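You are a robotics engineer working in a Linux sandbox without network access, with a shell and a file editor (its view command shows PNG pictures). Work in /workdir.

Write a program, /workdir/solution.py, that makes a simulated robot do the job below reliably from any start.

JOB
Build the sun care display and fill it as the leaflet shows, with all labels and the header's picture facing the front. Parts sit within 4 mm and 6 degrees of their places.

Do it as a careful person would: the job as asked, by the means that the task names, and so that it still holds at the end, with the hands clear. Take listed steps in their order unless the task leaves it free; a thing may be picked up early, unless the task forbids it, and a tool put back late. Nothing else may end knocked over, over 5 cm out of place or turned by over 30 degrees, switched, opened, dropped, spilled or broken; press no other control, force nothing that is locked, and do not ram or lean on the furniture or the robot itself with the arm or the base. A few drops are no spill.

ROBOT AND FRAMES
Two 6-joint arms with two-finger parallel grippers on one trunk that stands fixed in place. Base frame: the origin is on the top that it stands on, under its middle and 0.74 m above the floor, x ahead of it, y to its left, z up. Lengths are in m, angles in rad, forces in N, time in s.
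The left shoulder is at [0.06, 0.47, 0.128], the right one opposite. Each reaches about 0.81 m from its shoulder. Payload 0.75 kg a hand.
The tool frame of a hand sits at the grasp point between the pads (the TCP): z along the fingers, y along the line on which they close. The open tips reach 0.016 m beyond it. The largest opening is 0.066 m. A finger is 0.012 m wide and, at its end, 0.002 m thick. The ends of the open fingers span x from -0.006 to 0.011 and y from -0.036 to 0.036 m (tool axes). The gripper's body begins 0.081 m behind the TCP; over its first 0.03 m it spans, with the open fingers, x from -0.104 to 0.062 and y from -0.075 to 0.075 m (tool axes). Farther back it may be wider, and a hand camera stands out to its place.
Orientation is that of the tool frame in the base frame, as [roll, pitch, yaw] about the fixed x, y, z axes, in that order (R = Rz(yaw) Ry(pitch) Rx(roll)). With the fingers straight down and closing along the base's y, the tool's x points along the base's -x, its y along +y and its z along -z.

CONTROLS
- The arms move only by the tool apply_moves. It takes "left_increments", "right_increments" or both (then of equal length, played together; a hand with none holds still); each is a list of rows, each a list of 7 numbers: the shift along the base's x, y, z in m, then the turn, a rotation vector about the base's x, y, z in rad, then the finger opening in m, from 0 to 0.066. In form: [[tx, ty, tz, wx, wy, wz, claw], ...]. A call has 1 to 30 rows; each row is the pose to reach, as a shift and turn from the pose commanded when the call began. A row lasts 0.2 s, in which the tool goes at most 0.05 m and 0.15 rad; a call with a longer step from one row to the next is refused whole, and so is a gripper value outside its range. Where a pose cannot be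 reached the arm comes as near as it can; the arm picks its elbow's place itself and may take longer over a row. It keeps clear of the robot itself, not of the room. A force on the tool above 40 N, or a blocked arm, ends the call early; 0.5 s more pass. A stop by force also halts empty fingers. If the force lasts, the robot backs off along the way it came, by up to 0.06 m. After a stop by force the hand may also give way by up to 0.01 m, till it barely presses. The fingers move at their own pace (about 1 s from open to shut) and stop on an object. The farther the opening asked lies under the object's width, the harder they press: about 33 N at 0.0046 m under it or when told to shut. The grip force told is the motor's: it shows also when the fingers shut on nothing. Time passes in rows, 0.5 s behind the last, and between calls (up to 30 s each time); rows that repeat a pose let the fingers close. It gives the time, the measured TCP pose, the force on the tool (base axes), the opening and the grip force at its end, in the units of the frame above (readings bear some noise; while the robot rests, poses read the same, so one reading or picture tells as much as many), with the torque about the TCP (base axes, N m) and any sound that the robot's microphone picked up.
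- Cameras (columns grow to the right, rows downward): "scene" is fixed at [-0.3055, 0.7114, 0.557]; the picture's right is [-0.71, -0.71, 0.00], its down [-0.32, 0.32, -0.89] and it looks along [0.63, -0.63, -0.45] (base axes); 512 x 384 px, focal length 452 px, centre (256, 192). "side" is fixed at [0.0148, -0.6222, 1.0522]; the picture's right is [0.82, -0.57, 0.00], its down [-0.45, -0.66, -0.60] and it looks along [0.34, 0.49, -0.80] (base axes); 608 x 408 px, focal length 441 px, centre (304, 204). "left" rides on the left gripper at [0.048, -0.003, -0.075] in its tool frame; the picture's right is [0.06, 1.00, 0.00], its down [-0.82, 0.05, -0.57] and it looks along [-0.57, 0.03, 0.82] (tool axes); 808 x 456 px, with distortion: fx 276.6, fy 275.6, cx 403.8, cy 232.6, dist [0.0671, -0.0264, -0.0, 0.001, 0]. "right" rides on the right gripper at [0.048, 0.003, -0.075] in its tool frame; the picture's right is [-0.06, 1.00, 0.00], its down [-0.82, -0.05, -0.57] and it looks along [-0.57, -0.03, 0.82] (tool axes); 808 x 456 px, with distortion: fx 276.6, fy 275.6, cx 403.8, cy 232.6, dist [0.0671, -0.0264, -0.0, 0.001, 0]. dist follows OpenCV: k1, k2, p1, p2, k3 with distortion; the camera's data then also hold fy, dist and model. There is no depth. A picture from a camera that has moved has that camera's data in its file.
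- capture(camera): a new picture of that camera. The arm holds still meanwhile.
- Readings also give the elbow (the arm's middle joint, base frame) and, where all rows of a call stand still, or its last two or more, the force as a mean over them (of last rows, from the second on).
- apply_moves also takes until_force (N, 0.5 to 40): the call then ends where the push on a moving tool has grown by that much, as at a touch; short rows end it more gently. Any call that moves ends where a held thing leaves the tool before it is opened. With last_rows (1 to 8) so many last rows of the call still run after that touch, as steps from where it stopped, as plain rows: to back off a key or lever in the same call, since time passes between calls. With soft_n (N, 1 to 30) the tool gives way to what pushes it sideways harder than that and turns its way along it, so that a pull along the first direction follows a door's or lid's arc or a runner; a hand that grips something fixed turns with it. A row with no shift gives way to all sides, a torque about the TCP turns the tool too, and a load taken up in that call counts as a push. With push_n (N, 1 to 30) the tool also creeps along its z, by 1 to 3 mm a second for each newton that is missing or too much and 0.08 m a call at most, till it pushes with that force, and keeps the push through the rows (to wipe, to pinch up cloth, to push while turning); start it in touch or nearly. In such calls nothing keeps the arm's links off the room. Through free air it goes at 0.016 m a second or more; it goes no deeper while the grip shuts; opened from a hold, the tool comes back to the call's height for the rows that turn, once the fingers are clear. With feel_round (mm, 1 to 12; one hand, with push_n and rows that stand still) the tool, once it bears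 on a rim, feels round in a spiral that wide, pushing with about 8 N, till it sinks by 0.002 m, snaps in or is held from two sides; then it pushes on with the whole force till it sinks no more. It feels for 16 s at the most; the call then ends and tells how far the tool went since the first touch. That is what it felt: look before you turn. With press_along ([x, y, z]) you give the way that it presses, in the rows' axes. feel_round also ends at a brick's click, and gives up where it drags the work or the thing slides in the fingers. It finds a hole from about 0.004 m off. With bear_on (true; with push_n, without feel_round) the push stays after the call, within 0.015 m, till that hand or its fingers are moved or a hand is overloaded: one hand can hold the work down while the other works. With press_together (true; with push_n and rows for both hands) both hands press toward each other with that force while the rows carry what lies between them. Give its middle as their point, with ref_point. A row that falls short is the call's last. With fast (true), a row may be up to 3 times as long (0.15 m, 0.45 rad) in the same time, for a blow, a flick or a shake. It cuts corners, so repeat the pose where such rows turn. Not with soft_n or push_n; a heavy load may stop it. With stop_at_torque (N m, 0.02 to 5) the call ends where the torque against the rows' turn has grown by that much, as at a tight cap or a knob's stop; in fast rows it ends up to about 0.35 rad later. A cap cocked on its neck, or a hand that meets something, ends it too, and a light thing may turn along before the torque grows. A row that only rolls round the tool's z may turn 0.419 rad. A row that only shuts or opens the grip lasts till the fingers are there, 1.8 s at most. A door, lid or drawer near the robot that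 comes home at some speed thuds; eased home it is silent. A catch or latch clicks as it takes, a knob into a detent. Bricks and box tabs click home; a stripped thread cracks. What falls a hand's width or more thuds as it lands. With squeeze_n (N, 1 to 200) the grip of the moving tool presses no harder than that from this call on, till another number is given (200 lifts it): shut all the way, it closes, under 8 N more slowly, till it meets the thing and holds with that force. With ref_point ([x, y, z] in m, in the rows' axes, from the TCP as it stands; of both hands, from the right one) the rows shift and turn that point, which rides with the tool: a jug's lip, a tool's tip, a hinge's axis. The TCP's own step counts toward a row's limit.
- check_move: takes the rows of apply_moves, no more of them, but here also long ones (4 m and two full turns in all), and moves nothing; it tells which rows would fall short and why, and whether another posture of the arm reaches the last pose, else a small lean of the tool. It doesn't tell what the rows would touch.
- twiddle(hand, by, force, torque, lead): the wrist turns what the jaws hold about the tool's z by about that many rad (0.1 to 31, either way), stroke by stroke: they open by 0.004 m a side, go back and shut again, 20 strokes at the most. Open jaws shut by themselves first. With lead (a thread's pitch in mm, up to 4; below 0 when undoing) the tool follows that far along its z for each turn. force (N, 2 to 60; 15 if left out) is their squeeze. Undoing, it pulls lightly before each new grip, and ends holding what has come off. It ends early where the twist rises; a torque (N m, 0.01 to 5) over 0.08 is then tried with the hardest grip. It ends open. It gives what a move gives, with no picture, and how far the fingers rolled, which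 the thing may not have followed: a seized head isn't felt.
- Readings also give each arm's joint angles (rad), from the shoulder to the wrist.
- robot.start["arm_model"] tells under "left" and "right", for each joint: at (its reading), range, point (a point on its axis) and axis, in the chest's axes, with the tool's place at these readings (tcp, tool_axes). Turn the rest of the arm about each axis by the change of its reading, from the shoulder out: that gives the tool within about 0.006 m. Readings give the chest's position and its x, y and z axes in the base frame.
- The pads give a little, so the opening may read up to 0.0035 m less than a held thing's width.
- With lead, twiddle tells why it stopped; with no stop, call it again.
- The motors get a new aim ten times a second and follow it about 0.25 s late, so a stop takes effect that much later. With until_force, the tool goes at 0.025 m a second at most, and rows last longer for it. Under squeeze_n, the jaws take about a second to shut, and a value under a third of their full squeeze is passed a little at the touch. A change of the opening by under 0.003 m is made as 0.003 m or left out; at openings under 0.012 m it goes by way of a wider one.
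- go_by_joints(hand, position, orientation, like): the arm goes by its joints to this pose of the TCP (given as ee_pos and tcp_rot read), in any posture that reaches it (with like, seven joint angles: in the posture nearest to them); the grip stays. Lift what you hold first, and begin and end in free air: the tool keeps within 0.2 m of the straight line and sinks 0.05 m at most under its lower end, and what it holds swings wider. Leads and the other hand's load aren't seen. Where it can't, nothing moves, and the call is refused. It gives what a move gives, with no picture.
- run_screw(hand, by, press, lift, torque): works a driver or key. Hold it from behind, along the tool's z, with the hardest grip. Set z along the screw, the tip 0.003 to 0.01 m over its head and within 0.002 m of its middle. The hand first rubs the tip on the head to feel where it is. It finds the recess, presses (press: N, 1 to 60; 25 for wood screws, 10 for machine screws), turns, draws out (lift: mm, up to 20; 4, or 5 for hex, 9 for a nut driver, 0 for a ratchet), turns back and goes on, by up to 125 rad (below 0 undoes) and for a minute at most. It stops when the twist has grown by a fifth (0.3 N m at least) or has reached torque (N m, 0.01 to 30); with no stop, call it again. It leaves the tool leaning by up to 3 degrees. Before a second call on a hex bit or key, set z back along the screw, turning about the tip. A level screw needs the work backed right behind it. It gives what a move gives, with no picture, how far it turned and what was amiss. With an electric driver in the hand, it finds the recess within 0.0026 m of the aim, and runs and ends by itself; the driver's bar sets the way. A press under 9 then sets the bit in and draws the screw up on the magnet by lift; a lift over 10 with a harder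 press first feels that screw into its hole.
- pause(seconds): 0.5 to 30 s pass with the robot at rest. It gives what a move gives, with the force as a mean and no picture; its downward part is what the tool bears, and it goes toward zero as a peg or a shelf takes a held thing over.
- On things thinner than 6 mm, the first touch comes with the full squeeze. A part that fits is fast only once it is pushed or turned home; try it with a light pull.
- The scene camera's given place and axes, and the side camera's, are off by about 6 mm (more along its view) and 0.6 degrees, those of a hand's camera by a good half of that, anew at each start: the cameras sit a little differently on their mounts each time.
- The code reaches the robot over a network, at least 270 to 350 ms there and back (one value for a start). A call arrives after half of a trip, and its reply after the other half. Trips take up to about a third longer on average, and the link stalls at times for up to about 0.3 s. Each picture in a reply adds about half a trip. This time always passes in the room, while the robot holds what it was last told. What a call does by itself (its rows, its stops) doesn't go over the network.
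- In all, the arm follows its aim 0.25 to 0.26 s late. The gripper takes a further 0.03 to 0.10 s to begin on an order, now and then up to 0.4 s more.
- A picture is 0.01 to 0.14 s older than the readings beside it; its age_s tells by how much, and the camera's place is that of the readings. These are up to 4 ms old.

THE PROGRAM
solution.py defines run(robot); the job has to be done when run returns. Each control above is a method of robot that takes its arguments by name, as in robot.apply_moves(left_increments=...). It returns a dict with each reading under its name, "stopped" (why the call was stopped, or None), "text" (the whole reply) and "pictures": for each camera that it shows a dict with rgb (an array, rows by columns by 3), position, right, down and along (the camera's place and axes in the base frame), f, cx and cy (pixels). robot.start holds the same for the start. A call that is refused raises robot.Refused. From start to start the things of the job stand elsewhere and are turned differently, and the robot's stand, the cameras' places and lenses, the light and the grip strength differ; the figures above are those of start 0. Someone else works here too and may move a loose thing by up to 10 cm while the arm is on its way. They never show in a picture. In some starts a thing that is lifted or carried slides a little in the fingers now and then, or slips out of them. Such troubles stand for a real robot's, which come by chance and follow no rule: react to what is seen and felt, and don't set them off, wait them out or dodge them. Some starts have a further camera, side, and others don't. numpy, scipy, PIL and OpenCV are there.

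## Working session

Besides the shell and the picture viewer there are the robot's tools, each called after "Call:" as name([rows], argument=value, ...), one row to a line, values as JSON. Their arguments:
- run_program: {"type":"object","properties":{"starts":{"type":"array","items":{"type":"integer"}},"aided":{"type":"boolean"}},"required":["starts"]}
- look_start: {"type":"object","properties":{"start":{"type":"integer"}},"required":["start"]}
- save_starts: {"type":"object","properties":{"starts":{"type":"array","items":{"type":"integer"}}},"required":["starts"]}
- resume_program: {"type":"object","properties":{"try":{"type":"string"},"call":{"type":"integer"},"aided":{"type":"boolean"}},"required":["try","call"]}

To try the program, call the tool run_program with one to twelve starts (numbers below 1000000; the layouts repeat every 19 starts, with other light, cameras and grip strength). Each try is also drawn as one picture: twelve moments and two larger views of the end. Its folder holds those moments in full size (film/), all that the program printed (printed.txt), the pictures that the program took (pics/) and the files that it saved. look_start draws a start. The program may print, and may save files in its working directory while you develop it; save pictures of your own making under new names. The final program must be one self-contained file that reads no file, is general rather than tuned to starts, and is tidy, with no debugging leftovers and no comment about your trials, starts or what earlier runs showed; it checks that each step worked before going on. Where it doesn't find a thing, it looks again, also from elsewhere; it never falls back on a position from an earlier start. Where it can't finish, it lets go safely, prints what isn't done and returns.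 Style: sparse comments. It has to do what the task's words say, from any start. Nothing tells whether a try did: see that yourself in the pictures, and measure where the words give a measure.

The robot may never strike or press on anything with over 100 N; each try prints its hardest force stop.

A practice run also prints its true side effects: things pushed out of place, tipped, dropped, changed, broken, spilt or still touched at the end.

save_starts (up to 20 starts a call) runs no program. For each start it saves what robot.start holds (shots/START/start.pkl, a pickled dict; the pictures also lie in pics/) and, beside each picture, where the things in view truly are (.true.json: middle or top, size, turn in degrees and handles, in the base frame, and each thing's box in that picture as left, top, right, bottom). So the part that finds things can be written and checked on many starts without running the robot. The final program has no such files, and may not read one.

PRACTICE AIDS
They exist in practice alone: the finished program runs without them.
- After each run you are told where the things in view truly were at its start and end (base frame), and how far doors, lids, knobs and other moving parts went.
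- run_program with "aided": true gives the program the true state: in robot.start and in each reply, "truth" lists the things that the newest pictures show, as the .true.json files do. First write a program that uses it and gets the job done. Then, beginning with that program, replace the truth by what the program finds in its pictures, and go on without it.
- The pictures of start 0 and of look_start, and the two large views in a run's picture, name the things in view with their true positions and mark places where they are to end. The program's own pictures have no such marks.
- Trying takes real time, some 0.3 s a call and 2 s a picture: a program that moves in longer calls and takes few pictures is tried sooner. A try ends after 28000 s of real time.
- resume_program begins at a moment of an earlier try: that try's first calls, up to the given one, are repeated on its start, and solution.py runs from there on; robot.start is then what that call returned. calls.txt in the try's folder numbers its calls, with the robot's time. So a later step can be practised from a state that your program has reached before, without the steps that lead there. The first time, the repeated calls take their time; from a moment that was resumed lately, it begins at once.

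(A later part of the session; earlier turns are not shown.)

```bash
cd /workdir && cat src/a_base.py src/b_shape.py src/d_parts.py
```

```text
"""Builds the sun care display and fills it, steering both arms by their hand cameras."""
import base64
import zlib

import cv2
import numpy as np
from scipy.spatial import ConvexHull
from scipy.spatial.transform import Rotation

UP = np.array([0.0, 0.0, 1.0])
DEG = np.pi / 180
MM = 0.001
UNITS = np.repeat([MM, DEG], 3)


class Trouble(Exception):
    """A step did not work out."""


# ---------------------------------------------------------------- poses

def rx(a):
    c, s = np.cos(a), np.sin(a)
    return np.array([[1, 0, 0], [0, c, -s], [0, s, c]])


def ry(a):
    c, s = np.cos(a), np.sin(a)
    return np.array([[c, 0, s], [0, 1, 0], [-s, 0, c]])


def rz(a):
    c, s = np.cos(a), np.sin(a)
    return np.array([[c, -s, 0], [s, c, 0], [0, 0, 1]])


def turn(vector):
    return cv2.Rodrigues(np.array(vector, float))[0]


def turn_of(R):
    return Rotation.from_matrix(R[:3, :3]).as_rotvec()


def pose(p=(0, 0, 0), R=None):
    T = np.eye(4)
    T[:3, 3] = p
    if R is not None:
        T[:3, :3] = R
    return T


def inv(T):
    return pose(-T[:3, 3] @ T[:3, :3], T[:3, :3].T)


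def apply(T, points):
    return np.asarray(points) @ T[:3, :3].T + T[:3, 3]


def nudge(x):
    """The pose of a small shift x[:3] and turn x[3:]."""
    return pose(x[:3], turn(x[3:]))


def offset(A, B):
    """The x for which A @ nudge(x) is B."""
    D = inv(A) @ B
    return np.r_[D[:3, 3], turn_of(D)]


def shifted(T, by):
    return pose(T[:3, 3] + by, T[:3, :3])


def between(A, B, share):
    return A @ nudge(offset(A, B) * share)


def adjoint(T):
    """Carries a nudge of the frame T over to the frame in which T is given."""
    R, p = T[:3, :3], T[:3, 3]
    return np.block([[R, np.cross(p, R.T).T], [np.zeros((3, 3)), R]])


def spread(shift, angle):
    """A covariance of nudges from deviations in mm and degrees."""
    return np.diag(np.r_[np.broadcast_to(shift, 3) * MM, np.broadcast_to(angle, 3) * DEG] ** 2)


def unit(v):
    return v / np.maximum(np.linalg.norm(v, axis=-1, keepdims=True), 1e-12)


def wrap(a):
    return (a + np.pi) % (2 * np.pi) - np.pi


def yaw_of(T):
    return np.arctan2(T[1, 0] - T[0, 1], T[0, 0] + T[1, 1])


def lean_of(T):
    return np.arccos(np.clip(T[2, 2], -1, 1))


def upright(T, z=None):
    return pose([T[0, 3], T[1, 3], T[2, 3] if z is None else z], rz(yaw_of(T)))


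def pointing(heading, lean=0.0, flip=False):
    """Tool axes with the fingers leaning from straight down toward a heading."""
    return rz(heading) @ ry(np.pi - lean) @ rz(np.pi * flip)


# ---------------------------------------------------------------- shapes

class Solid:
    """A convex body."""

    def __init__(self, corners):
        self.corners = np.array(corners, float)
        self.planes = np.unique(np.round(ConvexHull(self.corners).equations, 6), axis=0)
        self.middle = (self.corners.min(0) + self.corners.max(0)) / 2
        self.radius = np.linalg.norm(self.corners - self.middle, axis=1).max()

    def distance(self, points):
        return (points @ self.planes[:, :3].T + self.planes[:, 3]).max(-1)

    def hides(self, eye, points, grow=0.0):
        at_eye = self.planes[:, :3] @ eye + self.planes[:, 3] - grow
        slope = (points - eye) @ self.planes[:, :3].T
        slope[np.abs(slope) < 1e-12] = 1e-12
        t = -at_eye / slope
        enter = np.where(slope < 0, t, 0).max(1)
        leave = np.where(slope > 0, t, 1).min(1)
        return np.maximum(enter, 0) < np.minimum(leave, 1)


def lattice(xs, ys, zs):
    return np.array([[x, y, z] for x in xs for y in ys for z in zs], float)


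def thinned(points, cell):
    return points[np.unique(np.round(points / cell), axis=0, return_index=True)[1]]


def rectangle(x0, x1, y0, y1, z):
    return np.array([[x0, y0, z], [x1, y0, z], [x1, y1, z], [x0, y1, z]], float)


def mirrored(half):
    return half + [(-x, z) for x, z in half[::-1]]


def ellipse(a, b, z, x=0.0, y=0.0, n=40):
    t = np.arange(n) * 2 * np.pi / n
    return np.c_[x + a * np.cos(t), y + b * np.sin(t), np.full(n, z)]


class Shape:
    """Points on a thing's edges with the two faces that meet there, and the bodies that fill it.

    Lengths are given in mm. The origin is under the middle, and -y is the front.
    """

    def __init__(self, step=3.0):
        self.step, self.rows, self.solids = step, [], []

    def edge(self, a, b, face, other, marked, dark=(0, 0, 0)):
        n = max(1, round(np.linalg.norm(b - a) / self.step))
        for share in (np.arange(n) + 0.5) / n:
            self.rows.append(np.r_[(a + (b - a) * share) * MM, unit(b - a), face, other, dark, marked])

    def skin(self, rings, marked=None):
        """The surface through rings that run counterclockwise about the way from the first to the last."""
        rings = np.array(rings, float)
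        ahead = np.roll(rings, -1, axis=1)
        faces = unit(np.cross(ahead[1:] - rings[:-1], rings[1:] - ahead[:-1]))
        way = np.broadcast_to(unit(rings[-1].mean(0) - rings[0].mean(0)), faces[:1].shape)
        stack = np.concatenate([-way, faces, way])
        for i, j in np.ndindex(rings.shape[:2]):
            sharp = stack[i, j] @ stack[i + 1, j] < 0.85
            self.edge(rings[i, j], ahead[i, j], stack[i, j], stack[i + 1, j], sharp if marked is None else i in marked)
            if i + 1 < len(rings):
                self.edge(rings[i, j], rings[i + 1, j], faces[i, j], faces[i, j - 1], faces[i, j] @ faces[i, j - 1] < 0.85)
        return self

    def fill(self, *rings):
        self.solids.append(Solid(np.vstack([r[::1 + len(r) // 21] for r in rings]) * MM))
        return self

    def box(self, x, y, z0, z1):
        rings = [rectangle(-x / 2, x / 2, -y / 2, y / 2, z) for z in (z0, z1)]
        return self.skin(rings).fill(*rings)

    def lathe(self, sections, marked=()):
        """A body of convex sections, each a list of (half width, half depth, height)."""
        self.skin([ellipse(*ring) for i, section in enumerate(sections) for ring in section[i > 0:]], marked)
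        for section in sections:
            self.fill(*(ellipse(*ring) for ring in section))
        return self

    def plate(self, outline, y0, y1):
        """A flat piece whose outline (x, z) runs counterclockwise as seen from the front."""
        return self.skin([[(x, y, z) for x, z in outline] for y in (y1, y0)])

    def hole(self, ring):
        for a, b in zip(ring, np.roll(ring, -1, axis=0)):
            self.edge(a, b, UP, UP, True, np.cross(UP, unit(b - a)))
        return self

    def done(self):
        rows = np.array(self.rows)
        self.points, self.along, self.face, self.other, self.dark = np.split(rows[:, :15], 5, axis=1)
        self.marked = rows[:, 15] > 0
        self.corners = np.vstack([s.corners for s in self.solids] or [self.points])
        self.low, self.high = self.corners.min(0), self.corners.max(0)
        self.middle = (self.low + self.high) / 2
        return self

    def distance(self, points):
        return np.min([solid.distance(points) for solid in self.solids], axis=0)

    def outline(self, eye):
        """Which points lie on an edge that shows toward an eye, and which of them on the silhouette."""
        sight = unit(eye - self.points)
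        a, b = (self.face * sight).sum(1), (self.other * sight).sum(1)
        rim = (a > 0) != (b > 0)
        return rim | (self.marked & (np.minimum(a, b) > 0.1)), rim


# ---------------------------------------------------------------- parts

X_AXIS, Y_AXIS = np.eye(3)[:2]
PAD = np.array([0.003, 0.0, 0.007])
LYING = [rx(a * DEG) for a in (90, -90)]


GRIP = np.dtype([("hold", float, (4, 4)), ("take", float, (4, 4)), ("width", float), ("cost", float)])


def grips(spot, across, width, leans, cost=0.0, skew=0.0):
    """Tool poses in a thing's frame, with the pads on a spot (mm) and leaning from upright about their line.

    With a skew the tool is tipped toward the thing's front while it takes it.
    """
    found = []
    for lean in leans:
        for flip in (1, -1):
            z, y = turn(across * lean * DEG) @ -UP, across * flip
            hold, take = (pose(np.array(spot) * MM, rx(a * DEG) @ np.c_[np.cross(y, z), y, z]) @ pose(-PAD) for a in (0, skew))
            found.append((hold, take, width * MM, cost + (lean / 60) ** 2 + 0.3 * (lean * flip > 0)))
    return found


def fan(most, step):
    return np.arange(-most, most + 1, step)


def round_grips(z, width, cost=0.0):
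    return [g for a in range(0, 180, 15) for g in grips((0, 0, z), rz(a * DEG) @ X_AXIS, width, fan(72, 12), cost)]


class Kind:
    """What is known of a kind of thing.

    paint: points (mm) by colour. turns: in how many turns it looks right, 0 for any.
    patch: points on the front, and a colour that they have there but not on the back.
    """

    def __init__(self, name, shape, paint=None, grips=(), turns=1, lying=(), patch=None, ink=None, squeeze=16, foot=0):
        self.name, self.shape, self.turns = name, shape.done(), turns
        self.grips, self.patch, self.squeeze = np.array(list(grips), GRIP), patch, squeeze
        self.ink = ink and np.array([list(line) for line in ink], float)
        self.round = turns == 0 or ink is not None
        self.paint = {colour: points * MM for colour, points in (paint or {}).items()}
        self.rests = [pose(UP * foot * MM)] + [pose(UP * -(shape.corners @ R[2]).min(), R) for R in lying]
        self.hull = thinned(np.vstack([shape.corners, shape.points]), 0.016)
        size = shape.high - shape.low
        rim = 0.025 * (size > 0.15 * size.max())
        cloud = np.random.default_rng(1).uniform(shape.low - rim, shape.high + rim, (3000, 3))
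        self.halo = cloud[(np.abs(shape.distance(cloud) - 0.016) < 0.007) & (cloud[:, 2] > 0)][:40]


def plinth_kind():
    shape = Shape(4).box(300, 170, 2, 26)
    shape.step = 2.5
    for x, r in ((0, 18), (62, 18), (-62, 18), (122, 13), (-122, 13)):
        shape.hole(ellipse(r, r, 26, x, -44))
    for x in (-118, 118):
        shape.hole(rectangle(x - 3.5, x + 3.5, 7.5, 48.5, 26))
    shape.hole(rectangle(-111, 111, 67.5, 72.5, 26))
    return Kind("plinth", shape, {"teal": lattice(np.linspace(-140, 140, 7), (-76, -15, 20, 58, 79), [26])})


def support_kind():
    shape = Shape(2).plate(mirrored([(18, 0), (20, 2), (20, 14), (28, 14), (28, 54), (14, 54), (14, 69), (12, 71)]), -2.9, 2.9)
    for half, z0, z1 in ((20, 1, 14), (28, 14, 54), (14, 54, 70)):
        shape.fill(*(rectangle(-half, half, -2.9, 2.9, z) for z in (z0, z1)))
    held = grips((0, 0, 42), X_AXIS, 56, fan(60, 6), 0.3) + grips((0, 0, 46), Y_AXIS, 6, fan(30, 10))
    return Kind("support", shape, grips=held, turns=2, squeeze=25)


def shelf_kind():
    shape = Shape(4).box(269.6, 55.6, 0, 14)
    shape.step = 2.5
    for s in (-1, 1):
        shape.hole(ellipse(18, 18, 14, s * 72)).hole(rectangle(s * 118 - 4, s * 118 + 4, -15, 15, 14))
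    shape.hole(rectangle(-31, 31, -13, 13, 14))
    held = [g for x in (0, -30, 30, -60, 60) for g in grips((x, 0, 11), Y_AXIS, 56, fan(42, 7), abs(x) / 40)]
    held += [g for x in (-42.5, 42.5) for g in grips((x, 0, 15), X_AXIS, 23, fan(28, 7), 3)]
    return Kind("shelf", shape, {"cream": lattice((-129, -102, -43, 43, 102, 129), (-21, 0, 21), [14])}, held, 2, squeeze=28)


def header_kind():
    shape = Shape(4).plate(mirrored([(109.8, 0), (109.8, 205), (13, 205), (13, 191)]), -2, 2)
    for x0, x1, z0, z1 in ((-110, 110, 0, 191), (-110, -13, 191, 205), (13, 110, 191, 205)):
        shape.fill(*(rectangle(x0, x1, -2, 2, z) for z in (z0, z1)))
    held = grips((0, 0, 178), Y_AXIS, 4, fan(42, 7))
    for x in (-28, 28, -60, 60):
        held += [g for skew in (0, 6, 10, 14) for g in grips((x, 0, 190), Y_AXIS, 4, fan(70, 7), abs(x) / 30 + skew / 2, skew)]
    paint = {"sky": lattice(np.linspace(-98, 98, 6), [-2], (45, 62, 80, 155, 196))}
    return Kind("header", shape, paint, held, squeeze=33, foot=6)


def topper_kind():
    arc = [(29.8 * np.cos(a), 23 + 29.8 * np.sin(a)) for a in np.linspace(0, np.pi, 25)]
    outline, shape = [(29.8, 0)] + arc + [(-29.8, 0)], Shape(2)
    for y0, y1 in ((-6, -2.65), (2.65, 6)):
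        shape.plate(outline, y0, y1)
    shape.fill(*(np.array([(x, y, z) for x, z in outline]) for y in (-6, 6)))
    paint = {"gold": np.vstack([lattice((-20, 0, 20), [0], (18, 34)), [[0, 0, 46]]])}
    return Kind("topper", shape, paint, grips((0, 0, 39), Y_AXIS, 12, fan(63, 7)), squeeze=25)


def tube_kind(colour):
    rings = [(16, 16, 0), (16, 16, 18), (16.2, 16.1, 19), (16.6, 15.7, 32), (17.9, 14.6, 46), (19.6, 12.1, 62),
             (21.8, 8.4, 80), (23.8, 4.2, 95), (25.1, 1, 105.7), (25.1, 1, 112.2)]
    shape = Shape().lathe([rings[:5], rings[4:7], rings[6:]], (2, 8))
    paint = {colour: np.vstack([lattice((-9, 9), [0], (28, 60)), lattice((-15, 0, 15), [0], (74, 86, 98))])}
    held = grips((0, 0, 98), X_AXIS, 48, fan(60, 10), 0.3) + grips((0, 0, 106), Y_AXIS, 4, fan(50, 10))
    patch = "pale", lattice((-11, -8, 8, 11), [-12], (38, 43, 48, 53, 58))
    return Kind(colour + " tube", shape, paint, held, lying=LYING, patch=patch)


def bottle_kind(name, paint, ink):
    body, cap = [(15.4, 0), (16.9, 2), (16.9, 62.3), (12, 70.3)], [(12, 70.3), (11.9, 87.3), (10.9, 88.3)]
    shape = Shape().lathe([[(r, r, z) for r, z in section] for section in (body, cap)], [3])
    return Kind(name, shape, paint, round_grips(80, 24), lying=LYING[:1], ink=ink)


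def carton_kind():
    held = grips((0, 0, 68), Y_AXIS, 24, fan(60, 10)) + grips((0, 0, 68), X_AXIS, 60, fan(60, 10), 1.5)
    paint = {"lilac": lattice((-22, 0, 22), (-5, 5), (30, 52, 75))}
    patch = "strong", lattice((-15, -9, -3, 3, 9, 15), [-12], (15, 18))
    return Kind("carton", Shape().box(59.7, 23.8, 0, 82.2), paint, held, lying=LYING, patch=patch, squeeze=14)


def balm_kind():
    shape = Shape().lathe([[(r, r, z) for r, z in ((11.2, 0), (11.7, 1), (11.7, 40), (11.9, 42), (11.9, 69.3), (10.9, 70.3))]])
    paint = {"pink": lattice((-4, 4), (-4, 4), (8, 38, 52, 64))}
    return Kind("lip balm", shape, paint, round_grips(59, 24), turns=0, lying=LYING[:1])


def leaflet_kind():
    def sheet(xs, heights, y=0.0):
        return lattice(xs, [y], heights) @ rx(-30 * DEG).T + 7 * UP

    rings = [sheet((-210, 210), (0, 297), y)[[0, 2, 3, 1]] for y in (2, 0)]
    shape = Shape(6).skin(rings).fill(rings[1], rectangle(-210, 210, 0, 190, 0))
    teal = [sheet(np.linspace(48, 156, 5), (16, 39)), sheet((-185, -165, -145, -50, 50), [206]), sheet((-120, -85), [19])]
    pale = [sheet((-180, -30, 20, 185), (25, 65)), sheet((-105, 0, 105), (140, 230))]
    return Kind("leaflet", shape, {"teal": np.vstack(teal), "pale": np.vstack(pale)})


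ALOE = ("00001233322003775223433344322244444321000", "00025676776413554346754456644577665432100",
        "00000000011111122112233333223686310000000", "00000002468655798646787655544576311000000")
AFTER_SUN = ("00001221001478753355310012222221000123321", "00035677533577521477522489755676424896310",
             "00000000000000000000000000000011100000000", "00000135555443577533479854589754579853100")
PLINTH, SUPPORT, SHELF, HEADER, TOPPER = plinth_kind(), support_kind(), shelf_kind(), header_kind(), topper_kind()
CARTON, BALM, LEAFLET = carton_kind(), balm_kind(), leaflet_kind()
TUBES = [tube_kind(colour) for colour in ("yellow", "orange", "blue")]
GREEN = bottle_kind("green bottle", {"green": lattice((-7, 7), (-7, 7), (10, 26, 42, 58))}, ALOE)
WHITE = bottle_kind("white bottle", {"teal": lattice((-5, 5), (-5, 5), (76, 85)),
                                     "pale": lattice((-7, 7), [0], (10, 24))}, AFTER_SUN)
HOLDER = Kind("part holder", Shape(4).box(244, 80, 0, 22), {"wood": lattice(np.linspace(-112, 112, 7), (-33, 33), [20])}, turns=2)
STAND = Kind("board holder", Shape(4).box(244, 90, 0, 22), turns=2)
BALL = Kind("ball", Shape(8).box(176, 110, 0, 110), {"magenta": lattice((-45, 0, 45), (-20, 20), (40, 75))}, turns=2)
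```

```bash
cd /workdir && cat src/e_belief.py src/f_arm.py
```

```text
# ---------------------------------------------------------------- what is where

class Belief:
    """A Kalman filter over a tree of frames."""

    def __init__(self):
        self.frames, self.P = [], np.zeros((0, 0))

    def relate(self, base, frame):
        """A frame's pose as seen from another, and how it hangs on the state."""
        T = frame.T
        if base is None:
            return T, adjoint(inv(T)) @ frame.slopes()
        return inv(base.T) @ T, adjoint(inv(T)) @ (frame.slopes() - base.slopes())

    def doubt(self, base, frame):
        H = self.relate(base, frame)[1]
        return H @ self.P @ H.T

    def update(self, H, info, pull, floor=0.0):
        gain = self.P @ H.T @ np.linalg.inv(np.eye(len(H)) + info @ (H @ self.P @ H.T + floor))
        x = gain @ pull
        self.P -= gain @ info @ H @ self.P
        self.P = (self.P + self.P.T) / 2
        for frame in self.frames:
            frame.correct(x[frame.slot])

    def see(self, arm, frame, fit):
        seen, H = self.relate(arm.camera, frame)
        H = np.vstack([H, np.eye(len(self.P))[arm.lens.slot][:3]])
        self.update(H, fit.info, fit.pull - fit.info[:, :6] @ offset(fit.X, seen), np.pad(spread(0.1, 0.06), (0, 3)))

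    def assume(self, base, frame, X, doubt):
        """Takes in that a frame has the pose X as seen from another."""
        seen, H = self.relate(base, frame)
        info = np.linalg.inv(doubt)
        self.update(H, info, info @ offset(seen, X))


class Frame:
    """A pose relative to a parent frame, or to the robot's base if there is none."""

    def __init__(self, belief, parent=None, local=np.eye(4), doubt=spread(0.01, 0.01)):
        self.belief, self.slot = belief, slice(len(belief.P), len(belief.P) + 6)
        belief.frames.append(self)
        belief.P = np.pad(belief.P, (0, 6))
        self.put(parent, local, doubt)

    @property
    def T(self):
        return self.local if self.parent is None else self.parent.T @ self.local

    def own_slopes(self):
        return adjoint(self.T)

    def slopes(self):
        J, frame = np.zeros((6, len(self.belief.P))), self
        while frame is not None:
            J[:, frame.slot], frame = frame.own_slopes(), frame.parent
        return J

    def correct(self, x):
        self.local = self.local @ nudge(x)

    def put(self, parent, local, doubt):
        """Starts afresh, forgetting what was known of the pose."""
        self.parent, self.local = parent, local
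        P = self.belief.P
        P[self.slot], P[:, self.slot] = 0, 0
        P[self.slot, self.slot] = doubt

    def loosen(self, doubt):
        self.belief.P[self.slot, self.slot] += doubt

    def hang_on(self, parent):
        self.local, H = self.belief.relate(parent, self)
        F = np.eye(len(self.belief.P))
        F[self.slot] = H
        self.belief.P, self.parent = F @ self.belief.P @ F.T, parent


class Errors(Frame):
    """Six small unknown numbers."""

    def __init__(self, belief, deviations, parent=None):
        self.x, self.prior = np.zeros(6), np.diag(np.square(deviations))
        super().__init__(belief, parent, None, self.prior)

    def correct(self, x):
        self.x = self.x + x

    def fade(self, keep):
        self.x = self.x * keep
        self.belief.P[self.slot] *= keep
        self.belief.P[:, self.slot] *= keep
        self.loosen((1 - keep ** 2) * self.prior)


class JointErrors(Errors):
    """How far an arm's joints are from their readings. Its pose is the tool's."""

    def __init__(self, belief, arm, parent, degrees):
        self.arm = arm
        super().__init__(belief, np.array(degrees) * DEG, parent)

    @property
    def T(self):
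        return self.arm.tool

    def own_slopes(self):
        T = frames(self.arm.q + np.vstack([np.zeros(6), np.eye(6) * 1e-5]), self.arm.shoulder)[0]
        D = T[1:] @ inv(T[0]) / 1e-5
        return np.array([D[:, 0, 3], D[:, 1, 3], D[:, 2, 3], D[:, 2, 1], D[:, 0, 2], D[:, 1, 0]])


# ---------------------------------------------------------------- arms

SIDE = {"left": 1, "right": -1}
UPPER, ELBOW_OUT, FORE, HAND = 0.3, 0.0597, 0.2999, 0.1997
LOW = np.array([-1.3, -1.2, 0.42, -2.2, 0.25, -2.95])
HIGH = np.array([1.3, 1.18, 2.85, 2.2, 2.13, 2.95])
OPEN = 0.066
STILL = np.array([0.5, 0.6, 0.8, 1.5, 1.5, 3.0]) * 1e-3
JITTER = np.array([1.0, 2.5, 2.5, 1.5, 1.5, 1.5]) * 1e-3
SUBSETS = np.array(list(np.ndindex(*[2] * 6)))


def frames(q, shoulder):
    """Tool poses, elbows and wrists for rows of joint angles."""
    q = np.atleast_2d(q)
    c, s, zero = np.cos(q), np.sin(q), np.zeros(len(q))

    def about(axis, j):
        rows = ([c[:, j], zero, s[:, j], zero, zero + 1, zero, -s[:, j], zero, c[:, j]] if axis == "y" else
                [c[:, j], -s[:, j], zero, s[:, j], c[:, j], zero, zero, zero, zero + 1])
        return np.stack(rows, 1).reshape(-1, 3, 3)

    upper = about("z", 0) @ about("y", 1)
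    fore = upper @ about("y", 2)
    elbow = shoulder + upper @ [ELBOW_OUT, 0, UPPER]
    wrist = elbow + fore[:, :, 2] * FORE
    T = np.tile(np.eye(4), (len(q), 1, 1))
    T[:, :3, :3] = fore @ about("z", 3) @ about("y", 4) @ about("z", 5)
    T[:, :3, 3] = wrist + T[:, :3, 2] * HAND
    return T, elbow, wrist


def angles(T, shoulder):
    """Joint angles for tool poses, with the elbow up; NaN where out of reach."""
    w = T[..., :3, 3] - T[..., :3, 2] * HAND - shoulder
    waist, out = np.arctan2(w[..., 1], w[..., 0]), np.hypot(w[..., 0], w[..., 1])
    a, bend = np.hypot(ELBOW_OUT, UPPER), np.arctan2(ELBOW_OUT, UPPER)
    cos = (out ** 2 + w[..., 2] ** 2 - a * a - FORE ** 2) / (2 * a * FORE)
    e = np.arccos(np.where(np.abs(cos) <= 1, cos, np.nan))
    lift = np.arctan2(out, w[..., 2]) - np.arctan2(FORE * np.sin(e), a + FORE * np.cos(e)) - bend
    pitch = lift + e + bend
    c0, s0, c1, s1 = np.cos(waist), np.sin(waist), np.cos(pitch), np.sin(pitch)
    fore = np.stack([np.stack([c0 * c1, s0 * c1, -s1], -1), np.stack([-s0, c0, 0 * c0], -1),
                     np.stack([c0 * s1, s0 * s1, c1], -1)], -2)
    M = fore @ T[..., :3, :3]
    return np.stack([waist, lift, e + bend, np.arctan2(M[..., 1, 2], M[..., 0, 2]),
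                     np.arccos(np.clip(M[..., 2, 2], -1, 1)), np.arctan2(M[..., 2, 1], -M[..., 2, 0])], -1)


def within(q):
    return ((q >= LOW) & (q <= HIGH)).all(-1)


class Arm:
    """One arm, steered in its joints so that their sag and friction can be made up for."""

    def __init__(self, robot, hand, belief):
        self.robot, self.hand, self.side = robot, hand, SIDE[hand]
        self.shoulder = np.array(robot.start["arm_model"][hand]["point"][1]) + robot.start["chest position"]
        self.bias = JointErrors(belief, self, None, [0.8, 0.6, 0.8, 1.8, 1.8, 2.5])
        self.wrist = JointErrors(belief, self, self.bias, [0.06, 0.07, 0.07, 0.12, 0.12, 0.12])
        self.camera = Frame(belief, self.wrist, MOUNT[hand], spread(3.5, 0.35))
        self.lens = Errors(belief, [0.007, 1, 1, 0, 0, 0])
        self.reading, self.sample = None, None
        self.aim, self.jaw, self.load = None, OPEN, None
        self.way = np.zeros(6)
        self.drag = np.array([2.5, 18.5, 7.0, 1.5, 4.5, 3.0]) * 1e-3
        self.droop, self.fit = np.zeros(6), np.tile(np.eye(2) * 0.002 ** 2, (6, 1, 1))
        self.read(robot.start)

    def read(self, reply):
        T = pose(reply[self.hand + "_ee_pos"], Rotation.from_euler("xyz", reply[self.hand + "_tcp_rot"]).as_matrix())
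        before, self.reading = self.reading, angles(T, self.shoulder)
        if before is not None:
            self.wrist.fade(np.exp(-0.05 - np.linalg.norm(self.reading - before) / 0.5))
        self.gap = reply[self.hand + "_finger_gap"]

    @property
    def error(self):
        return self.bias.x + self.wrist.x

    @property
    def q(self):
        return self.reading + self.error

    @property
    def tool(self):
        return self.pose_at(self.q)

    def pose_at(self, q):
        return frames(q, self.shoulder)[0][0]

    def camera_at(self, reading):
        return self.pose_at(reading + self.bias.x) @ self.camera.local

    def solve(self, T):
        q = angles(T, self.shoulder)
        return q if within(q) else None

    def command(self, q, way):
        """What to ask of the joints so that they come to rest at q when turning these ways."""
        T, elbow, wrist = (v[0] for v in frames(q, self.shoulder))
        out = np.array([np.cos(q[0]), np.sin(q[0]), 0])
        e, w, t = ((p - self.shoulder) @ out for p in (elbow, wrist, T[:3, 3]))
        weight = 3.9 * e + 4.4 * (e + w) + 3.9 * (w + t), 4.4 * (w - e) + 3.9 * (w + t - 2 * e)
        sag = np.array([0, 2.8 * weight[0], 2.4 * weight[1], 0, 0, 0]) * 1e-3 + self.droop
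        drag = self.drag * [1, 0.66 + 0.045 * weight[0], 1, 1, 1, 1]
        return q - self.error - sag + drag * way

    def anchor(self):
        """Makes the commanded pose known, leaving the arm where it is."""
        self.aim, self.way = self.command(self.q, 0), np.zeros(6)
        T = self.pose_at(self.aim)
        like = np.insert(self.aim * [-self.side, 1, 1, -self.side, 1, -self.side], 2, 0)
        self.read(self.robot.go_by_joints(hand=self.hand, position=T[:3, 3].tolist(), like=like.tolist(),
                                          orientation=Rotation.from_matrix(T[:3, :3]).as_euler("xyz").tolist()))

    def play(self, aims, jaw=None, **options):
        """Runs joint commands as rows. Returns why they were cut short, or None."""
        if self.aim is None:
            self.anchor()
        self.jaw = self.jaw if jaw is None else float(np.clip(jaw, 0, OPEN))
        rows, last = [], self.aim
        for aim in aims:
            step = offset(self.pose_at(last), self.pose_at(aim))
            n = int(max(np.linalg.norm(step[:3]) / 0.047, np.linalg.norm(step[3:]) / 0.143)) + 1
            rows += [last + (aim - last) * (k + 1) / n for k in range(n)]
            last = aim
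        for first in range(0, len(rows), 30):
            part, start = rows[first:first + 30], self.pose_at(self.aim)
            moves = [[*map(float, T[:3, 3] - start[:3, 3]), *map(float, turn_of(T @ inv(start))), self.jaw]
                     for T in frames(part, self.shoulder)[0]]
            reply = self.robot.apply_moves(**{self.hand + "_increments": moves}, **options)
            self.read(reply)
            self.aim = part[-1]
            if reply["stopped"] or "out of reach" in reply["text"]:
                self.anchor()
                return reply["stopped"] or "out of reach"
        return None

    def follow(self, path, speed=1.0, jaw=None, free=True):
        """Goes through joint waypoints, easing in and out."""
        if self.aim is None:
            self.anchor()
        speed = np.repeat(np.broadcast_to(speed, len(path)), 8)
        path = np.vstack([self.q, path])
        fine = np.vstack([np.linspace(a, b, 8, endpoint=False) for a, b in zip(path, path[1:])] + [path[-1]])
        T = frames(fine, self.shoulder)[0]
        shift = np.linalg.norm(np.diff(T[:, :3, 3], axis=0), axis=1)
        angle = Rotation.from_matrix(T[1:, :3, :3] @ T[:-1, :3, :3].transpose(0, 2, 1)).magnitude()
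        length = np.r_[0, np.cumsum(np.maximum(shift / 0.04, angle / 0.13) / speed + 1e-9)]
        n = int(np.ceil(length[-1])) + 2
        pace = np.minimum(1, np.minimum(np.arange(n) + 0.7, np.arange(n)[::-1] + 0.35) / 2)
        marks = np.cumsum(pace) / pace.sum() * length[-1]
        rows = np.vstack([self.q, np.stack([np.interp(marks, length, fine[:, j]) for j in range(6)], 1)])
        aims = []
        for k in range(1, n + 1):
            coming = rows[min(k + 2, n)] - rows[max(min(k - 1, n - 4), 0)]
            moving = np.abs(coming) > STILL
            self.way = np.where(moving, np.sign(coming), self.way)
            if k == 1:
                aims.append((self.aim + self.command(rows[0], self.way)) / 2)
            aims.append(self.command(rows[k], self.way))
        stopped = self.play(aims, jaw)
        if free and not stopped:
            self.adapt(moving, speed[-1] * min(1.0, length[-1] / 3), np.linalg.norm(path[-1] - path[0]))
        return stopped

    def adapt(self, moved, speed, distance):
        """Learns each joint's droop and drag from where it came to rest."""
        miss = np.clip(self.aim - self.command(self.q, self.way), -0.015, 0.015)
        self.fit[:, 0, 0] += (0.0005 + 0.004 * min(distance, 1.0)) ** 2
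        self.fit[:, 1, 1] += 0.0003 ** 2
        for j in np.flatnonzero(moved):
            slope = np.array([-1.0, self.way[j]])
            gain = self.fit[j] @ slope / (slope @ self.fit[j] @ slope + (0.001 + 0.008 * speed) ** 2)
            self.fit[j] -= np.outer(gain, slope @ self.fit[j])
            self.droop[j] += gain[0] * miss[j]
            self.drag[j] = max(self.drag[j] + gain[1] * miss[j], 0)

    def line(self, T, speed=0.4, jaw=None, free=True):
        """Goes straight to a tool pose."""
        start = self.tool
        step = offset(start, T)
        n = int(np.linalg.norm(step[:3]) / 0.015 + np.linalg.norm(step[3:]) / 0.1) + 1
        path = angles(np.array([between(start, T, (k + 1) / n) for k in range(n)]), self.shoulder)
        if np.isnan(path).any() or np.abs(np.diff(np.vstack([self.q, path]), axis=0)).max() > 1:
            raise Trouble("the way is out of reach")
        return self.follow(path, speed, jaw, free)

    def creep(self, steps):
        """Turns the joints on by small steps from their last command, taking up the slack of those that turn back."""
        aims = [self.aim]
        for step in steps:
            way = np.where(np.abs(step) > 1e-5, np.sign(step), self.way)
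            aims.append(aims[-1] + step + self.command(self.q, way) - self.command(self.q, self.way))
            self.way = way
        return self.play(aims[1:])

    def jacobian(self, point):
        """How a point of the tool shifts and turns, in the base's axes, with each joint."""
        return adjoint(pose(-apply(self.tool, point))) @ self.bias.own_slopes()

    def step_for(self, move, point, tolerance):
        """The joint step that makes a small move most surely, leaving stiff joints still where others will do."""
        scale = 1 / (np.array(tolerance) * UNITS)
        J = scale[:, None] * self.jacobian(point)
        parts = J * SUBSETS[:, None]
        steps = np.linalg.solve(parts.transpose(0, 2, 1) @ parts + np.eye(6) / 0.1 ** 2, (scale * move @ parts)[..., None])[..., 0]
        jitter = JITTER * SUBSETS * np.where(np.sign(steps) == self.way, 0.4, 1)
        return steps[(((steps @ J.T - scale * move) ** 2).sum(1) + jitter ** 2 @ (J ** 2).sum(0)).argmin()]

    def miss(self, T, point):
        return np.r_[apply(T, point) - apply(self.tool, point), turn_of(T @ inv(self.tool))]

    def settle(self, T, point, tolerance, tries=5):
        """Corrects till a point of the tool is within a tolerance (mm and degrees, base axes) of its place under T."""
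        for _ in range(tries):
            miss = self.miss(T, point)
            step = self.step_for(miss, point, tolerance)
            if np.abs(miss / UNITS / tolerance).max() < 1 or not step.any():
                return
            n = 2 + int(np.abs(step).max() / 0.015)
            if self.creep([step / n] * n):
                raise Trouble("the hand met something")

    def set_jaw(self, jaw, **options):
        if self.aim is None:
            self.anchor()
        return self.play([self.aim], jaw, **options)

    def view(self, picture):
        view = View(picture, self.lens.x)
        view.arm, view.reading = self, self.reading
        mask_fingers(view, self.camera.local, self.gap)
        return view

    def look(self):
        return self.view(self.robot.capture(camera=self.hand)["pictures"][self.hand])
```

```bash
cd /workdir && cat src/c_see.py src/g_room.py
```

```text
# ---------------------------------------------------------------- pictures

MOUNT = {hand: pose([0.048, -0.003 * side, -0.075], rz((90 - 3.4 * side) * DEG) @ rx(-35.1 * DEG))
         for hand, side in (("left", 1), ("right", -1))}

# hue, its tolerance, least and most saturation
COLOURS = {"yellow": (44, 7, 0.5, 1), "orange": (20, 10, 0.48, 1), "blue": (215, 11, 0.38, 1), "green": (121, 28, 0.22, 1),
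           "teal": (192, 11, 0.4, 1), "sky": (196, 14, 0.2, 1), "lilac": (266, 22, 0.15, 1), "pink": (337, 16, 0.28, 0.68),
           "cream": (43, 11, 0.15, 0.48), "wood": (30, 8, 0.3, 0.68), "gold": (35, 15, 0.62, 1),
           "magenta": (335, 16, 0.7, 1), "pale": (0, 180, 0, 0.27), "strong": (0, 180, 0.36, 1)}


class View:
    """A hand camera's picture. Poses given to its methods are in the camera's frame."""

    def __init__(self, picture, lens=np.zeros(3)):
        self.rgb = np.ascontiguousarray(picture["rgb"][..., :3])
        self.light = cv2.GaussianBlur((self.rgb / np.float32(255)) ** np.float32(2.1) * 255, (0, 0), 0.6)
        self.focal = np.array([picture["f"], picture.get("fy", picture["f"])]) * (1 + lens[0])
        self.centre = np.array([picture["cx"], picture["cy"]]) + lens[1:3]
        self.bend = np.array(picture.get("dist", np.zeros(5)), float)
        self.size = np.array(self.rgb.shape[1::-1])
        self.free = np.ones(self.rgb.shape[:2], np.uint8)
        self.ridges, self.paints = None, None

    def smooth(self):
        return cv2.GaussianBlur(self.rgb.astype(np.float32), (0, 0), 0.6)

    def paint_map(self):
        """For each pixel one bit per colour, with the table taken as white."""
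        if self.paints is None:
            image = self.smooth()
            pixels = image[::4, ::4][self.free[::4, ::4] > 0]
            pale = pixels[pixels.min(1) > 0.7 * pixels.max(1)]
            white = np.median(pale[pale.sum(1) >= np.median(pale.sum(1))], axis=0) if len(pale) else 200
            h, s, v = cv2.split(cv2.cvtColor(image / np.float32(white), cv2.COLOR_RGB2HSV))
            self.paints = np.zeros(h.shape, np.uint16)
            for bit, (hue, width, least, most) in enumerate(COLOURS.values()):
                inside = (np.abs(np.abs(h - hue) - 180) >= 180 - width) & (s >= least) & (s <= most) & (v > 0.2)
                self.paints |= inside.astype(np.uint16) << bit
        return self.paints

    def coloured(self, colour, points):
        """Which points show at all, and which of them in a colour."""
        pixels = self.project(points) + 0.5
        x, y = (np.clip(pixels[..., k], 0, self.size[k] - 1) for k in (0, 1))
        shown = (x == pixels[..., 0]) & (y == pixels[..., 1]) & (points[..., 2] > 0.03)
        spot = y.astype(int), x.astype(int)
        shown &= self.free[spot] > 0
        return shown, shown & (self.paint_map()[spot] >> list(COLOURS).index(colour) & 1 > 0)

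    def project(self, points):
        n = points[..., :2] / np.maximum(points[..., 2:], 1e-3)
        x, y = n[..., 0], n[..., 1]
        r = np.minimum(x * x + y * y, 3.2)
        k1, k2, p1, p2 = self.bend[:4]
        g = 1 + k1 * r + k2 * r * r
        bent = np.stack([x * g + 2 * p1 * x * y + p2 * (r + 2 * x * x), y * g + p1 * (r + 2 * y * y) + 2 * p2 * x * y], -1)
        return bent * self.focal + self.centre

    def sample(self, pixels, image):
        grid = pixels.reshape(-1, pixels.shape[-2], 2).astype(np.float32)
        out = cv2.remap(image, grid, None, cv2.INTER_LINEAR, borderMode=cv2.BORDER_REPLICATE)
        return out.reshape(pixels.shape[:-1] + out.shape[2:])

    def sees(self, points, blockers=(), grow=0.0):
        """Which points lie in the picture, hidden neither by the fingers nor by blockers (pose, solids)."""
        pixels = self.project(points)
        ok = (points[:, 2] > 0.02) & (pixels > 3).all(1) & (pixels < self.size - 4).all(1)
        spot = pixels[ok].astype(int)
        ok[ok] = self.free[spot[:, 1], spot[:, 0]] > 0
        for X, solids in blockers:
            back = inv(X)
            for solid in solids:
                middle = apply(X, solid.middle)
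                near = np.flatnonzero(ok)
                near = near[np.linalg.norm(np.cross(unit(points[near]), middle), axis=1) < solid.radius + abs(grow)]
                if len(near):
                    ok[near] = ~solid.hides(back[:3, 3], apply(back, points[near]), grow)
        return ok

    def trace(self, shape, X, blockers=()):
        """The shape's visible edge points: index, pixel, normal, sign of the change in brightness along it."""
        index = np.flatnonzero(shape.outline(inv(X)[:3, 3])[0])
        points = apply(X, shape.points[index])
        ok = self.sees(points, [(X, shape.solids)], -0.5 * MM)
        ok[ok] = self.sees(points[ok], blockers, 0.8 * MM)
        index, points = index[ok], points[ok]
        pixels = self.project(points)
        run = self.project(points + 1e-4 * shape.along[index] @ X[:3, :3].T) - pixels
        ok = np.linalg.norm(run, axis=1) > 0.25e-4 * self.focal[0] / points[:, 2]
        normals = unit(run[:, ::-1] * [-1, 1])
        inward = self.project(points + 1e-4 * shape.dark[index] @ X[:3, :3].T) - pixels
        sign = -np.sign(np.round((inward * normals).sum(1), 9))
        return index[ok], pixels[ok], normals[ok], sign[ok]

    def edges(self, pixels, normals, sign, reach):
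        """For each point, how far along its normal the likeliest edge lies, and how strong that is."""
        steps = np.arange(-np.ceil(reach) - 1.5, np.ceil(reach) + 1.6, 0.5)
        grid = pixels[:, None] + steps[:, None] * normals[:, None]
        side = normals[:, None, ::-1] * [-1, 1]
        colours = sum(self.sample(grid + k * side, self.light) for k in (-1, 0, 1)) / 3
        change = colours[:, 2:] - colours[:, :-2]
        strength = np.linalg.norm(change, axis=2) * 40 / (colours.mean((1, 2))[:, None] + 12) ** 0.9
        strength[change.sum(2) * sign[:, None] < 0] = 0
        a, b, c = strength[:, :-2], strength[:, 1:-1], strength[:, 2:]
        where = steps[2:-2]
        score = np.where((b >= a) & (b > c), np.minimum(b, 25) * np.exp(-(where / reach) ** 2), 0)
        score *= self.sample(grid[:, 2:-2], self.free)
        pick = np.arange(len(pixels)), score.argmax(1)
        a, b, c = a[pick], b[pick], c[pick]
        return where[pick[1]] + 0.25 * np.clip((a - c) / np.minimum(a - 2 * b + c, -1e-6), -1, 1), b * (score[pick] > 0)

    def slopes(self, points, X, normals):
        """How each point moves along its normal with a nudge of X."""
        c = apply(X, points)
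        n = normals * self.focal / c[:, 2:]
        pull = np.c_[n, -(n * c[:, :2]).sum(1) / c[:, 2]] @ X[:3, :3]
        return np.c_[pull, np.cross(points, pull)]

    def refine(self, shape, X, expected, doubt, blockers=(), reaches=(5, 4, 3, 2, 1.5, 1.5)):
        """Pulls the shape onto the picture's edges, starting at X."""
        prior = np.linalg.inv(doubt)
        for reach in reaches:
            index, pixels, normals, sign = self.trace(shape, X, blockers)
            if len(index) < 12:
                return None
            gap, strength = self.edges(pixels, normals, sign, reach)
            J, away = self.slopes(shape.points[index], X, normals), offset(X, expected)
            trust = np.clip((strength - 2.5) / 8, 0, 1) * min(1.0, 40 / len(index)) / 0.5 ** 2
            x = np.zeros(6)
            for _ in range(4):
                w = trust / (1 + ((gap - J @ x) / (0.35 * reach)) ** 2) ** 2
                x = np.linalg.solve(J.T @ (J * w[:, None]) + prior, J.T @ (w * gap) + prior @ away)
            X = X @ nudge(x)
        left = gap - J @ x
        J = np.c_[J, ((pixels - self.centre) * normals).sum(1), normals]
        hit = (strength > 3.5) & (np.abs(left) < 0.9)
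        return Fit(X, J.T @ (J * w[:, None]), J.T @ (w * left), hit, (x - away) @ prior @ (x - away))

    def ridge_maps(self):
        """Edge strength by direction, at half size and widened a little."""
        if self.ridges is None:
            image = self.smooth()
            gx, gy = (cv2.Sobel(image, cv2.CV_32F, *d, scale=1 / 8) for d in ((1, 0), (0, 1)))
            gain = 100 / (image.mean(2) + 60) * self.free
            xx, xy, yy = (cv2.blur((a * b).sum(2), (3, 3)) for a, b in ((gx, gx), (gx, gy), (gy, gy)))
            maps = []
            for a in np.arange(8) * np.pi / 8:
                across = np.maximum(np.cos(a) ** 2 * xx + np.sin(2 * a) * xy + np.sin(a) ** 2 * yy, 0)
                ridge = np.clip((np.sqrt(across) - 1.5 * np.sqrt(np.maximum(xx + yy - across, 0))) * gain / 8, 0, 1)
                maps.append(cv2.GaussianBlur(cv2.dilate(ridge, np.ones((3, 3))), (0, 0), 1.5)[::2, ::2])
            self.ridges = np.pad(maps, ((0, 0), (1, 1), (1, 1)))
        return self.ridges

    def find(self, shape, expected, doubt, blockers=()):
        """The best fit of the shape within the doubt about its expected pose."""
        index, pixels, normals, _ = self.trace(shape, expected, blockers)
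        if len(index) < 12:
            return None
        index, pixels, normals = (v[::1 + len(index) // 160] for v in (index, pixels, normals))
        points = shape.points[index]
        J = self.slopes(points, expected, normals)
        root = np.linalg.cholesky(doubt)
        sizes, ways = np.linalg.eigh((J @ root).T @ (J @ root) / len(J))
        starts = [expected]
        if sizes.sum() > 1.5 ** 2:
            maps = self.ridge_maps()
            facing = np.round(np.arctan2(normals[:, 1], normals[:, 0]) * 8 / np.pi).astype(int) % 8
            flow = np.stack([self.slopes(points, expected, np.eye(2)[k] + 0 * normals) @ root for k in (0, 1)], 1)
            rng = np.random.default_rng(0)
            tries = rng.normal(size=(int(np.clip(40 * np.prod(np.maximum(np.sqrt(sizes) / 2, 1)), 300, 20000)), 6))
            for shrink in (0.3, 0.12, 0):
                spot = np.round((pixels + np.einsum("nij,kj->kni", flow, tries)) / 2).astype(int) + 1
                spot = np.clip(spot, 0, np.array(maps.shape[:0:-1]) - 1)
                score = maps[facing, spot[..., 1], spot[..., 0]].mean(1) - 0.004 * (tries ** 2).sum(1)
                tries = tries[np.argsort(-score)]
                best = []
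                for t in tries[:400]:
                    if len(best) < 12 and all(((t - b) @ ways) ** 2 @ sizes > 3 ** 2 for b in best):
                        best.append(t)
                tries = np.vstack([best, np.repeat(best, 120, 0) + rng.normal(size=(120 * len(best), 6)) * shrink])
            starts += [expected @ nudge(root @ t) for t in best[:4]]
        fits = [self.refine(shape, X, expected, doubt, blockers) for X in starts]
        return max((f for f in fits if f), key=lambda f: f.merit, default=None)


class Fit:
    """A shape's pose in a camera's frame, with what the picture tells about that pose and the lens."""

    def __init__(self, X, info, pull, hit, surprise):
        self.X, self.info, self.pull, self.surprise = X, info, pull, surprise
        self.count, self.share = int(hit.sum()), float(hit.mean())
        self.merit = self.count / (len(hit) + 20) - 0.002 * surprise


def finger_edges(gap):
    shape = Shape(1.5)
    for s in (-1, 1):
        near, outer, far, root, knee = (np.array([x, s * (gap / 2 / MM + y), z]) for x, y, z in (
            (8.6, 0, 15.8), (8.6, 2.1, 15.8), (-0.9, 0, 15.8), (-19.6, 5.2, -34.7), (17, 19, -24.7)))
        shape.edge(near, far, UP, -UP, True, (0, s, 0))
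        shape.edge(far, root, UP, -UP, True, (0, s, 0))
        shape.edge(outer, knee, UP, -UP, True, (-1, 0, 0))
    shape.done().outline = lambda eye: (shape.marked, shape.marked)
    return shape


def mask_fingers(view, mount, gap):
    for s in (-1, 1):
        for piece in ([(8.6, 0, 15.8), (8.6, 2.1, 15.8), (-0.9, 0, 15.8), (-32, 8.6, -68), (20, 25, -40), (0, 40, -62)],
                      [(21.5, 12, -36), (21.5, 40, -36), (21.5, 70, -36), (0, 70, -66), (-20, 12, -66)]):
            corners = (np.array(piece) + [0, gap / 2 / MM, 0]) * [1, s, 1] * MM
            hull = cv2.convexHull(np.round(view.project(apply(inv(mount), corners))).astype(np.int32))
            cv2.fillConvexPoly(view.free, hull, 0)
            cv2.polylines(view.free, [hull], True, 0, 7)


# ---------------------------------------------------------------- keeping clear

# x, y, z and radius in mm; for a finger y counts outward from its pad
FINGER = np.array([(1.5, 1, 13, 2.5), (6.5, 1, 13, 2.5), (-1.5, 2.5, 6, 3.5), (8.5, 2.5, 6, 3.5), (-4, 4.5, -4, 4.5),
                   (10, 4.5, -4, 4.5), (-8, 7.5, -16, 6.5), (12, 7.5, -16, 6.5), (-13, 11, -30, 8.5), (15, 11, -30, 8.5),
                   (-18, 15, -46, 11), (17, 15, -46, 11), (-13, 17, -66, 14), (8, 17, -66, 14)]) * MM
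BODY = np.array([(x, y, -96, 18) for x in (-19, 9) for y in (-60, -30, 0, 30, 60)]
                + [(x, y, -124, 26) for x in (-80, -103) for y in (-13, 13)]
                + [(47, 0, -88, 16), (28, 0, -93, 14), (-50, 0, -128, 20), (-8, 0, -122, 32), (0, 0, -165, 36), (0, 0, -200, 38)]) * MM
BODY_SOLIDS = [Solid(lattice(*sides) * MM) for sides in (
    ((-35, 25), (-77, 77), (-105, -78)), ((20, 62), (-10, 10), (-100, -75)),
    ((-127, -30), (-35, 35), (-147, -100)), ((-40, 30), (-30, 30), (-230, -100)))]
FIXED = [Solid(np.vstack([ellipse(r, r, z, x, y, 12) for r, z, x, y in rings]) * MM) for rings in (
    [(56, 0, 0, 0), (56, 45, 0, 0), (46, 80, 15, -5)], [(42, 50, 25, -10), (42, 700, -187, -10)])]
FEET = [Solid(np.vstack([ellipse(r, r, z, n=12) for r, z in rings]) * MM) for rings in (
    [(105, 0), (105, 18)], [(70, 0), (70, 85), (55, 165)])]
TRAVEL = 0.135


def hand_balls(gap):
    fingers = [(FINGER + [0, gap / 2, 0, 0]) * [1, s, 1, 1] for s in (-1, 1)]
    return np.vstack(fingers + [BODY])


def arm_bodies(arm, q=None):
    """An arm as (pose, solids), as it stands or at other joint angles."""
    q = arm.q if q is None else q
    T, elbow, wrist = (v[0] for v in frames(q, arm.shoulder))
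    finger = np.vstack([lattice((-1, 9), (0, 2), [16]), lattice((-32, 30), (6, 28), [-52]), lattice((-26, 20), (6, 30), [-78])])
    fingers = [Solid((finger * MM + [0, arm.gap / 2, 0]) * [1, s, 1]) for s in (-1, 1)]
    cube = lattice(*[(-0.036, 0.036)] * 3) @ rz(q[0]).T
    bend = elbow - rz(q[0]) @ ry(q[1]) @ X_AXIS * ELBOW_OUT
    links = [Solid(np.vstack([a + cube, b + cube])) for a, b in ((arm.shoulder, bend), (bend, elbow), (elbow, wrist))]
    return [(T, fingers + BODY_SOLIDS), (np.eye(4), links)]


class Room:
    """What an arm has to keep clear of: bodies given as (pose, solids), the table and itself."""

    REACH = 0.06

    def __init__(self, arm, bodies):
        self.arm, self.solids = arm, []
        for T, solids in bodies:
            for solid in solids:
                corners = apply(T, solid.corners)
                self.solids.append((corners.min(0), corners.max(0), (solid.planes @ inv(T)).T))

    def gaps(self, points, radii):
        """How far balls are from the bodies."""
        flat, radii = points.reshape(-1, 3), np.broadcast_to(radii, points.shape[:-1]).ravel()
        axes, reach = flat.T.copy(), radii + self.REACH
        above, below = axes + reach, axes - reach
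        gaps = np.full(len(flat), self.REACH)
        for low, high, planes in self.solids:
            near = np.flatnonzero((below[2] < high[2]) & (above[1] > low[1]) & (below[1] < high[1])
                                  & (above[0] > low[0]) & (below[0] < high[0]) & (above[2] > low[2]))
            if len(near):
                gaps[near] = np.minimum(gaps[near], (flat[near] @ planes[:3] + planes[3]).max(1) - radii[near])
        return gaps.reshape(points.shape[:-1])

    def clearance(self, q, balls):
        """For rows of joint angles: the least gap, the height of the hand's lowest point, and the tool poses."""
        T, elbow, wrist = frames(q, self.arm.shoulder)
        points = balls[:, :3] @ T[:, :3, :3].transpose(0, 2, 1) + T[:, None, :3, 3]
        forearm = elbow[:, None] + np.linspace(0, 0.82, 6)[:, None] * (wrist - elbow)[:, None]
        gap = self.gaps(np.concatenate([points, forearm], 1), np.r_[balls[:, 3], np.full(6, 0.037)]).min(1)
        upper, away = elbow - self.arm.shoulder, points - self.arm.shoulder
        along = np.clip((away * upper[:, None]).sum(2) / (upper * upper).sum(1)[:, None], 0, 1)
        own = np.linalg.norm(away - along[..., None] * upper[:, None], axis=2) - balls[:, 3] - 0.04
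        return np.minimum(gap, own.min(1)), (points[..., 2] - balls[:, 3]).min(1), T

    def route(self, goal, balls, up=None):
        """Joint waypoints to a goal that keep well clear and high, with a speed for each; None if there are none."""
        start, rng = self.arm.q, np.random.default_rng(0)
        share = (1 - np.cos(np.linspace(0, np.pi, 30))) / 2
        knots = np.array([0, 0.06, 0.3, 0.7, 0.94, 1])
        hats = np.stack([np.interp(share, knots, row) for row in np.eye(6)[1:-1]], 1)
        ends = [self.clearance(q, balls) for q in (start, goal)]
        first, last = (min(gap[0], low[0]) for gap, low, _ in ends)
        tilt = 0 if up is None else max(np.arccos(np.clip(T[0, 2, :3] @ up, -1, 1)) for _, _, T in ends)

        def judge(bends):
            paths = start + share[:, None] * (goal - start) + hats @ bends
            paths[:, 1:-1] = np.clip(paths[:, 1:-1], LOW, HIGH)
            gap, low, T = (v.reshape(paths.shape[:2] + v.shape[1:]) for v in self.clearance(paths.reshape(-1, 6), balls))
            move = np.diff(T, axis=1)
            shift = np.linalg.norm(move[..., :3, 3], axis=2)
            step = shift + 0.08 * np.linalg.norm(move[..., :3, :3], axis=(2, 3))
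            gone = np.pad(np.cumsum(step, 1), ((0, 0), (1, 0)))
            needed = np.minimum(0.014, np.minimum(first + 0.12 * gone, last + 0.12 * (gone[:, -1:] - gone))) - 0.0015
            short = np.maximum(needed - np.minimum(gap, low), 0).max(1)
            price = 1 + 12 * np.maximum(1 - gap / 0.05, 0) ** 2
            if up is not None:
                price += 6 * np.maximum(np.arccos(np.clip(T[..., 2, :3] @ up, -1, 1)) - tilt, 0) ** 2
            sweep = np.linalg.norm(move[..., :2, 3], axis=2) + 0.5 * (step - shift)
            cost = ((price[:, 1:] + price[:, :-1]) / 2 * step + 25 * np.clip(1 - low[:, 1:] / TRAVEL, 0, 0.4) * sweep).sum(1)
            return cost + 300 * short + 3 * (short > 0), short, paths, np.minimum(gap, low)

        def raised(q, height):
            lifted = self.arm.solve(shifted(self.arm.pose_at(q), UP * height))
            return lifted - q if lifted is not None else np.array([0, -2.0, 0.6, 0, 1.0, 0]) * height

        pool = [np.zeros((4, 6))]
        for a in (0, 0.05, 0.11, 0.2):
            for b in (0, 0.05, 0.11, 0.2):
                up0, up1 = raised(start, a), raised(goal, b)
                way = goal - start
                pool.append([up0 - 0.06 * way, 0.7 * up0 + 0.3 * up1, 0.3 * up0 + 0.7 * up1, up1 + 0.06 * way])
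        pool, size = np.array(pool), 0.25
        for turns in range(16):
            cost, short, paths, gap = judge(pool)
            order = np.argsort(cost)
            best = order[0]
            if short[best] == 0 and (turns >= 4 or gap[best].min() > 0.045 and not pool[best].any()):
                return paths[best], np.interp(gap[best], [0.005, 0.045], [0.25, 1.0])
            noise = rng.normal(size=(40, 4, 6)) * (rng.random((40, 4, 1)) < 0.5) + 0.7 * rng.normal(size=(40, 1, 6)) * [[0.3], [1], [1], [0.3]]
            children = pool[order[rng.integers(0, 4, 40)]] + noise * size * rng.random((40, 1, 1)) ** 2
            pool, size = np.vstack([pool[order[:4]], children]), size * (0.75 if short[best] == 0 else 1.08)
        return None
```

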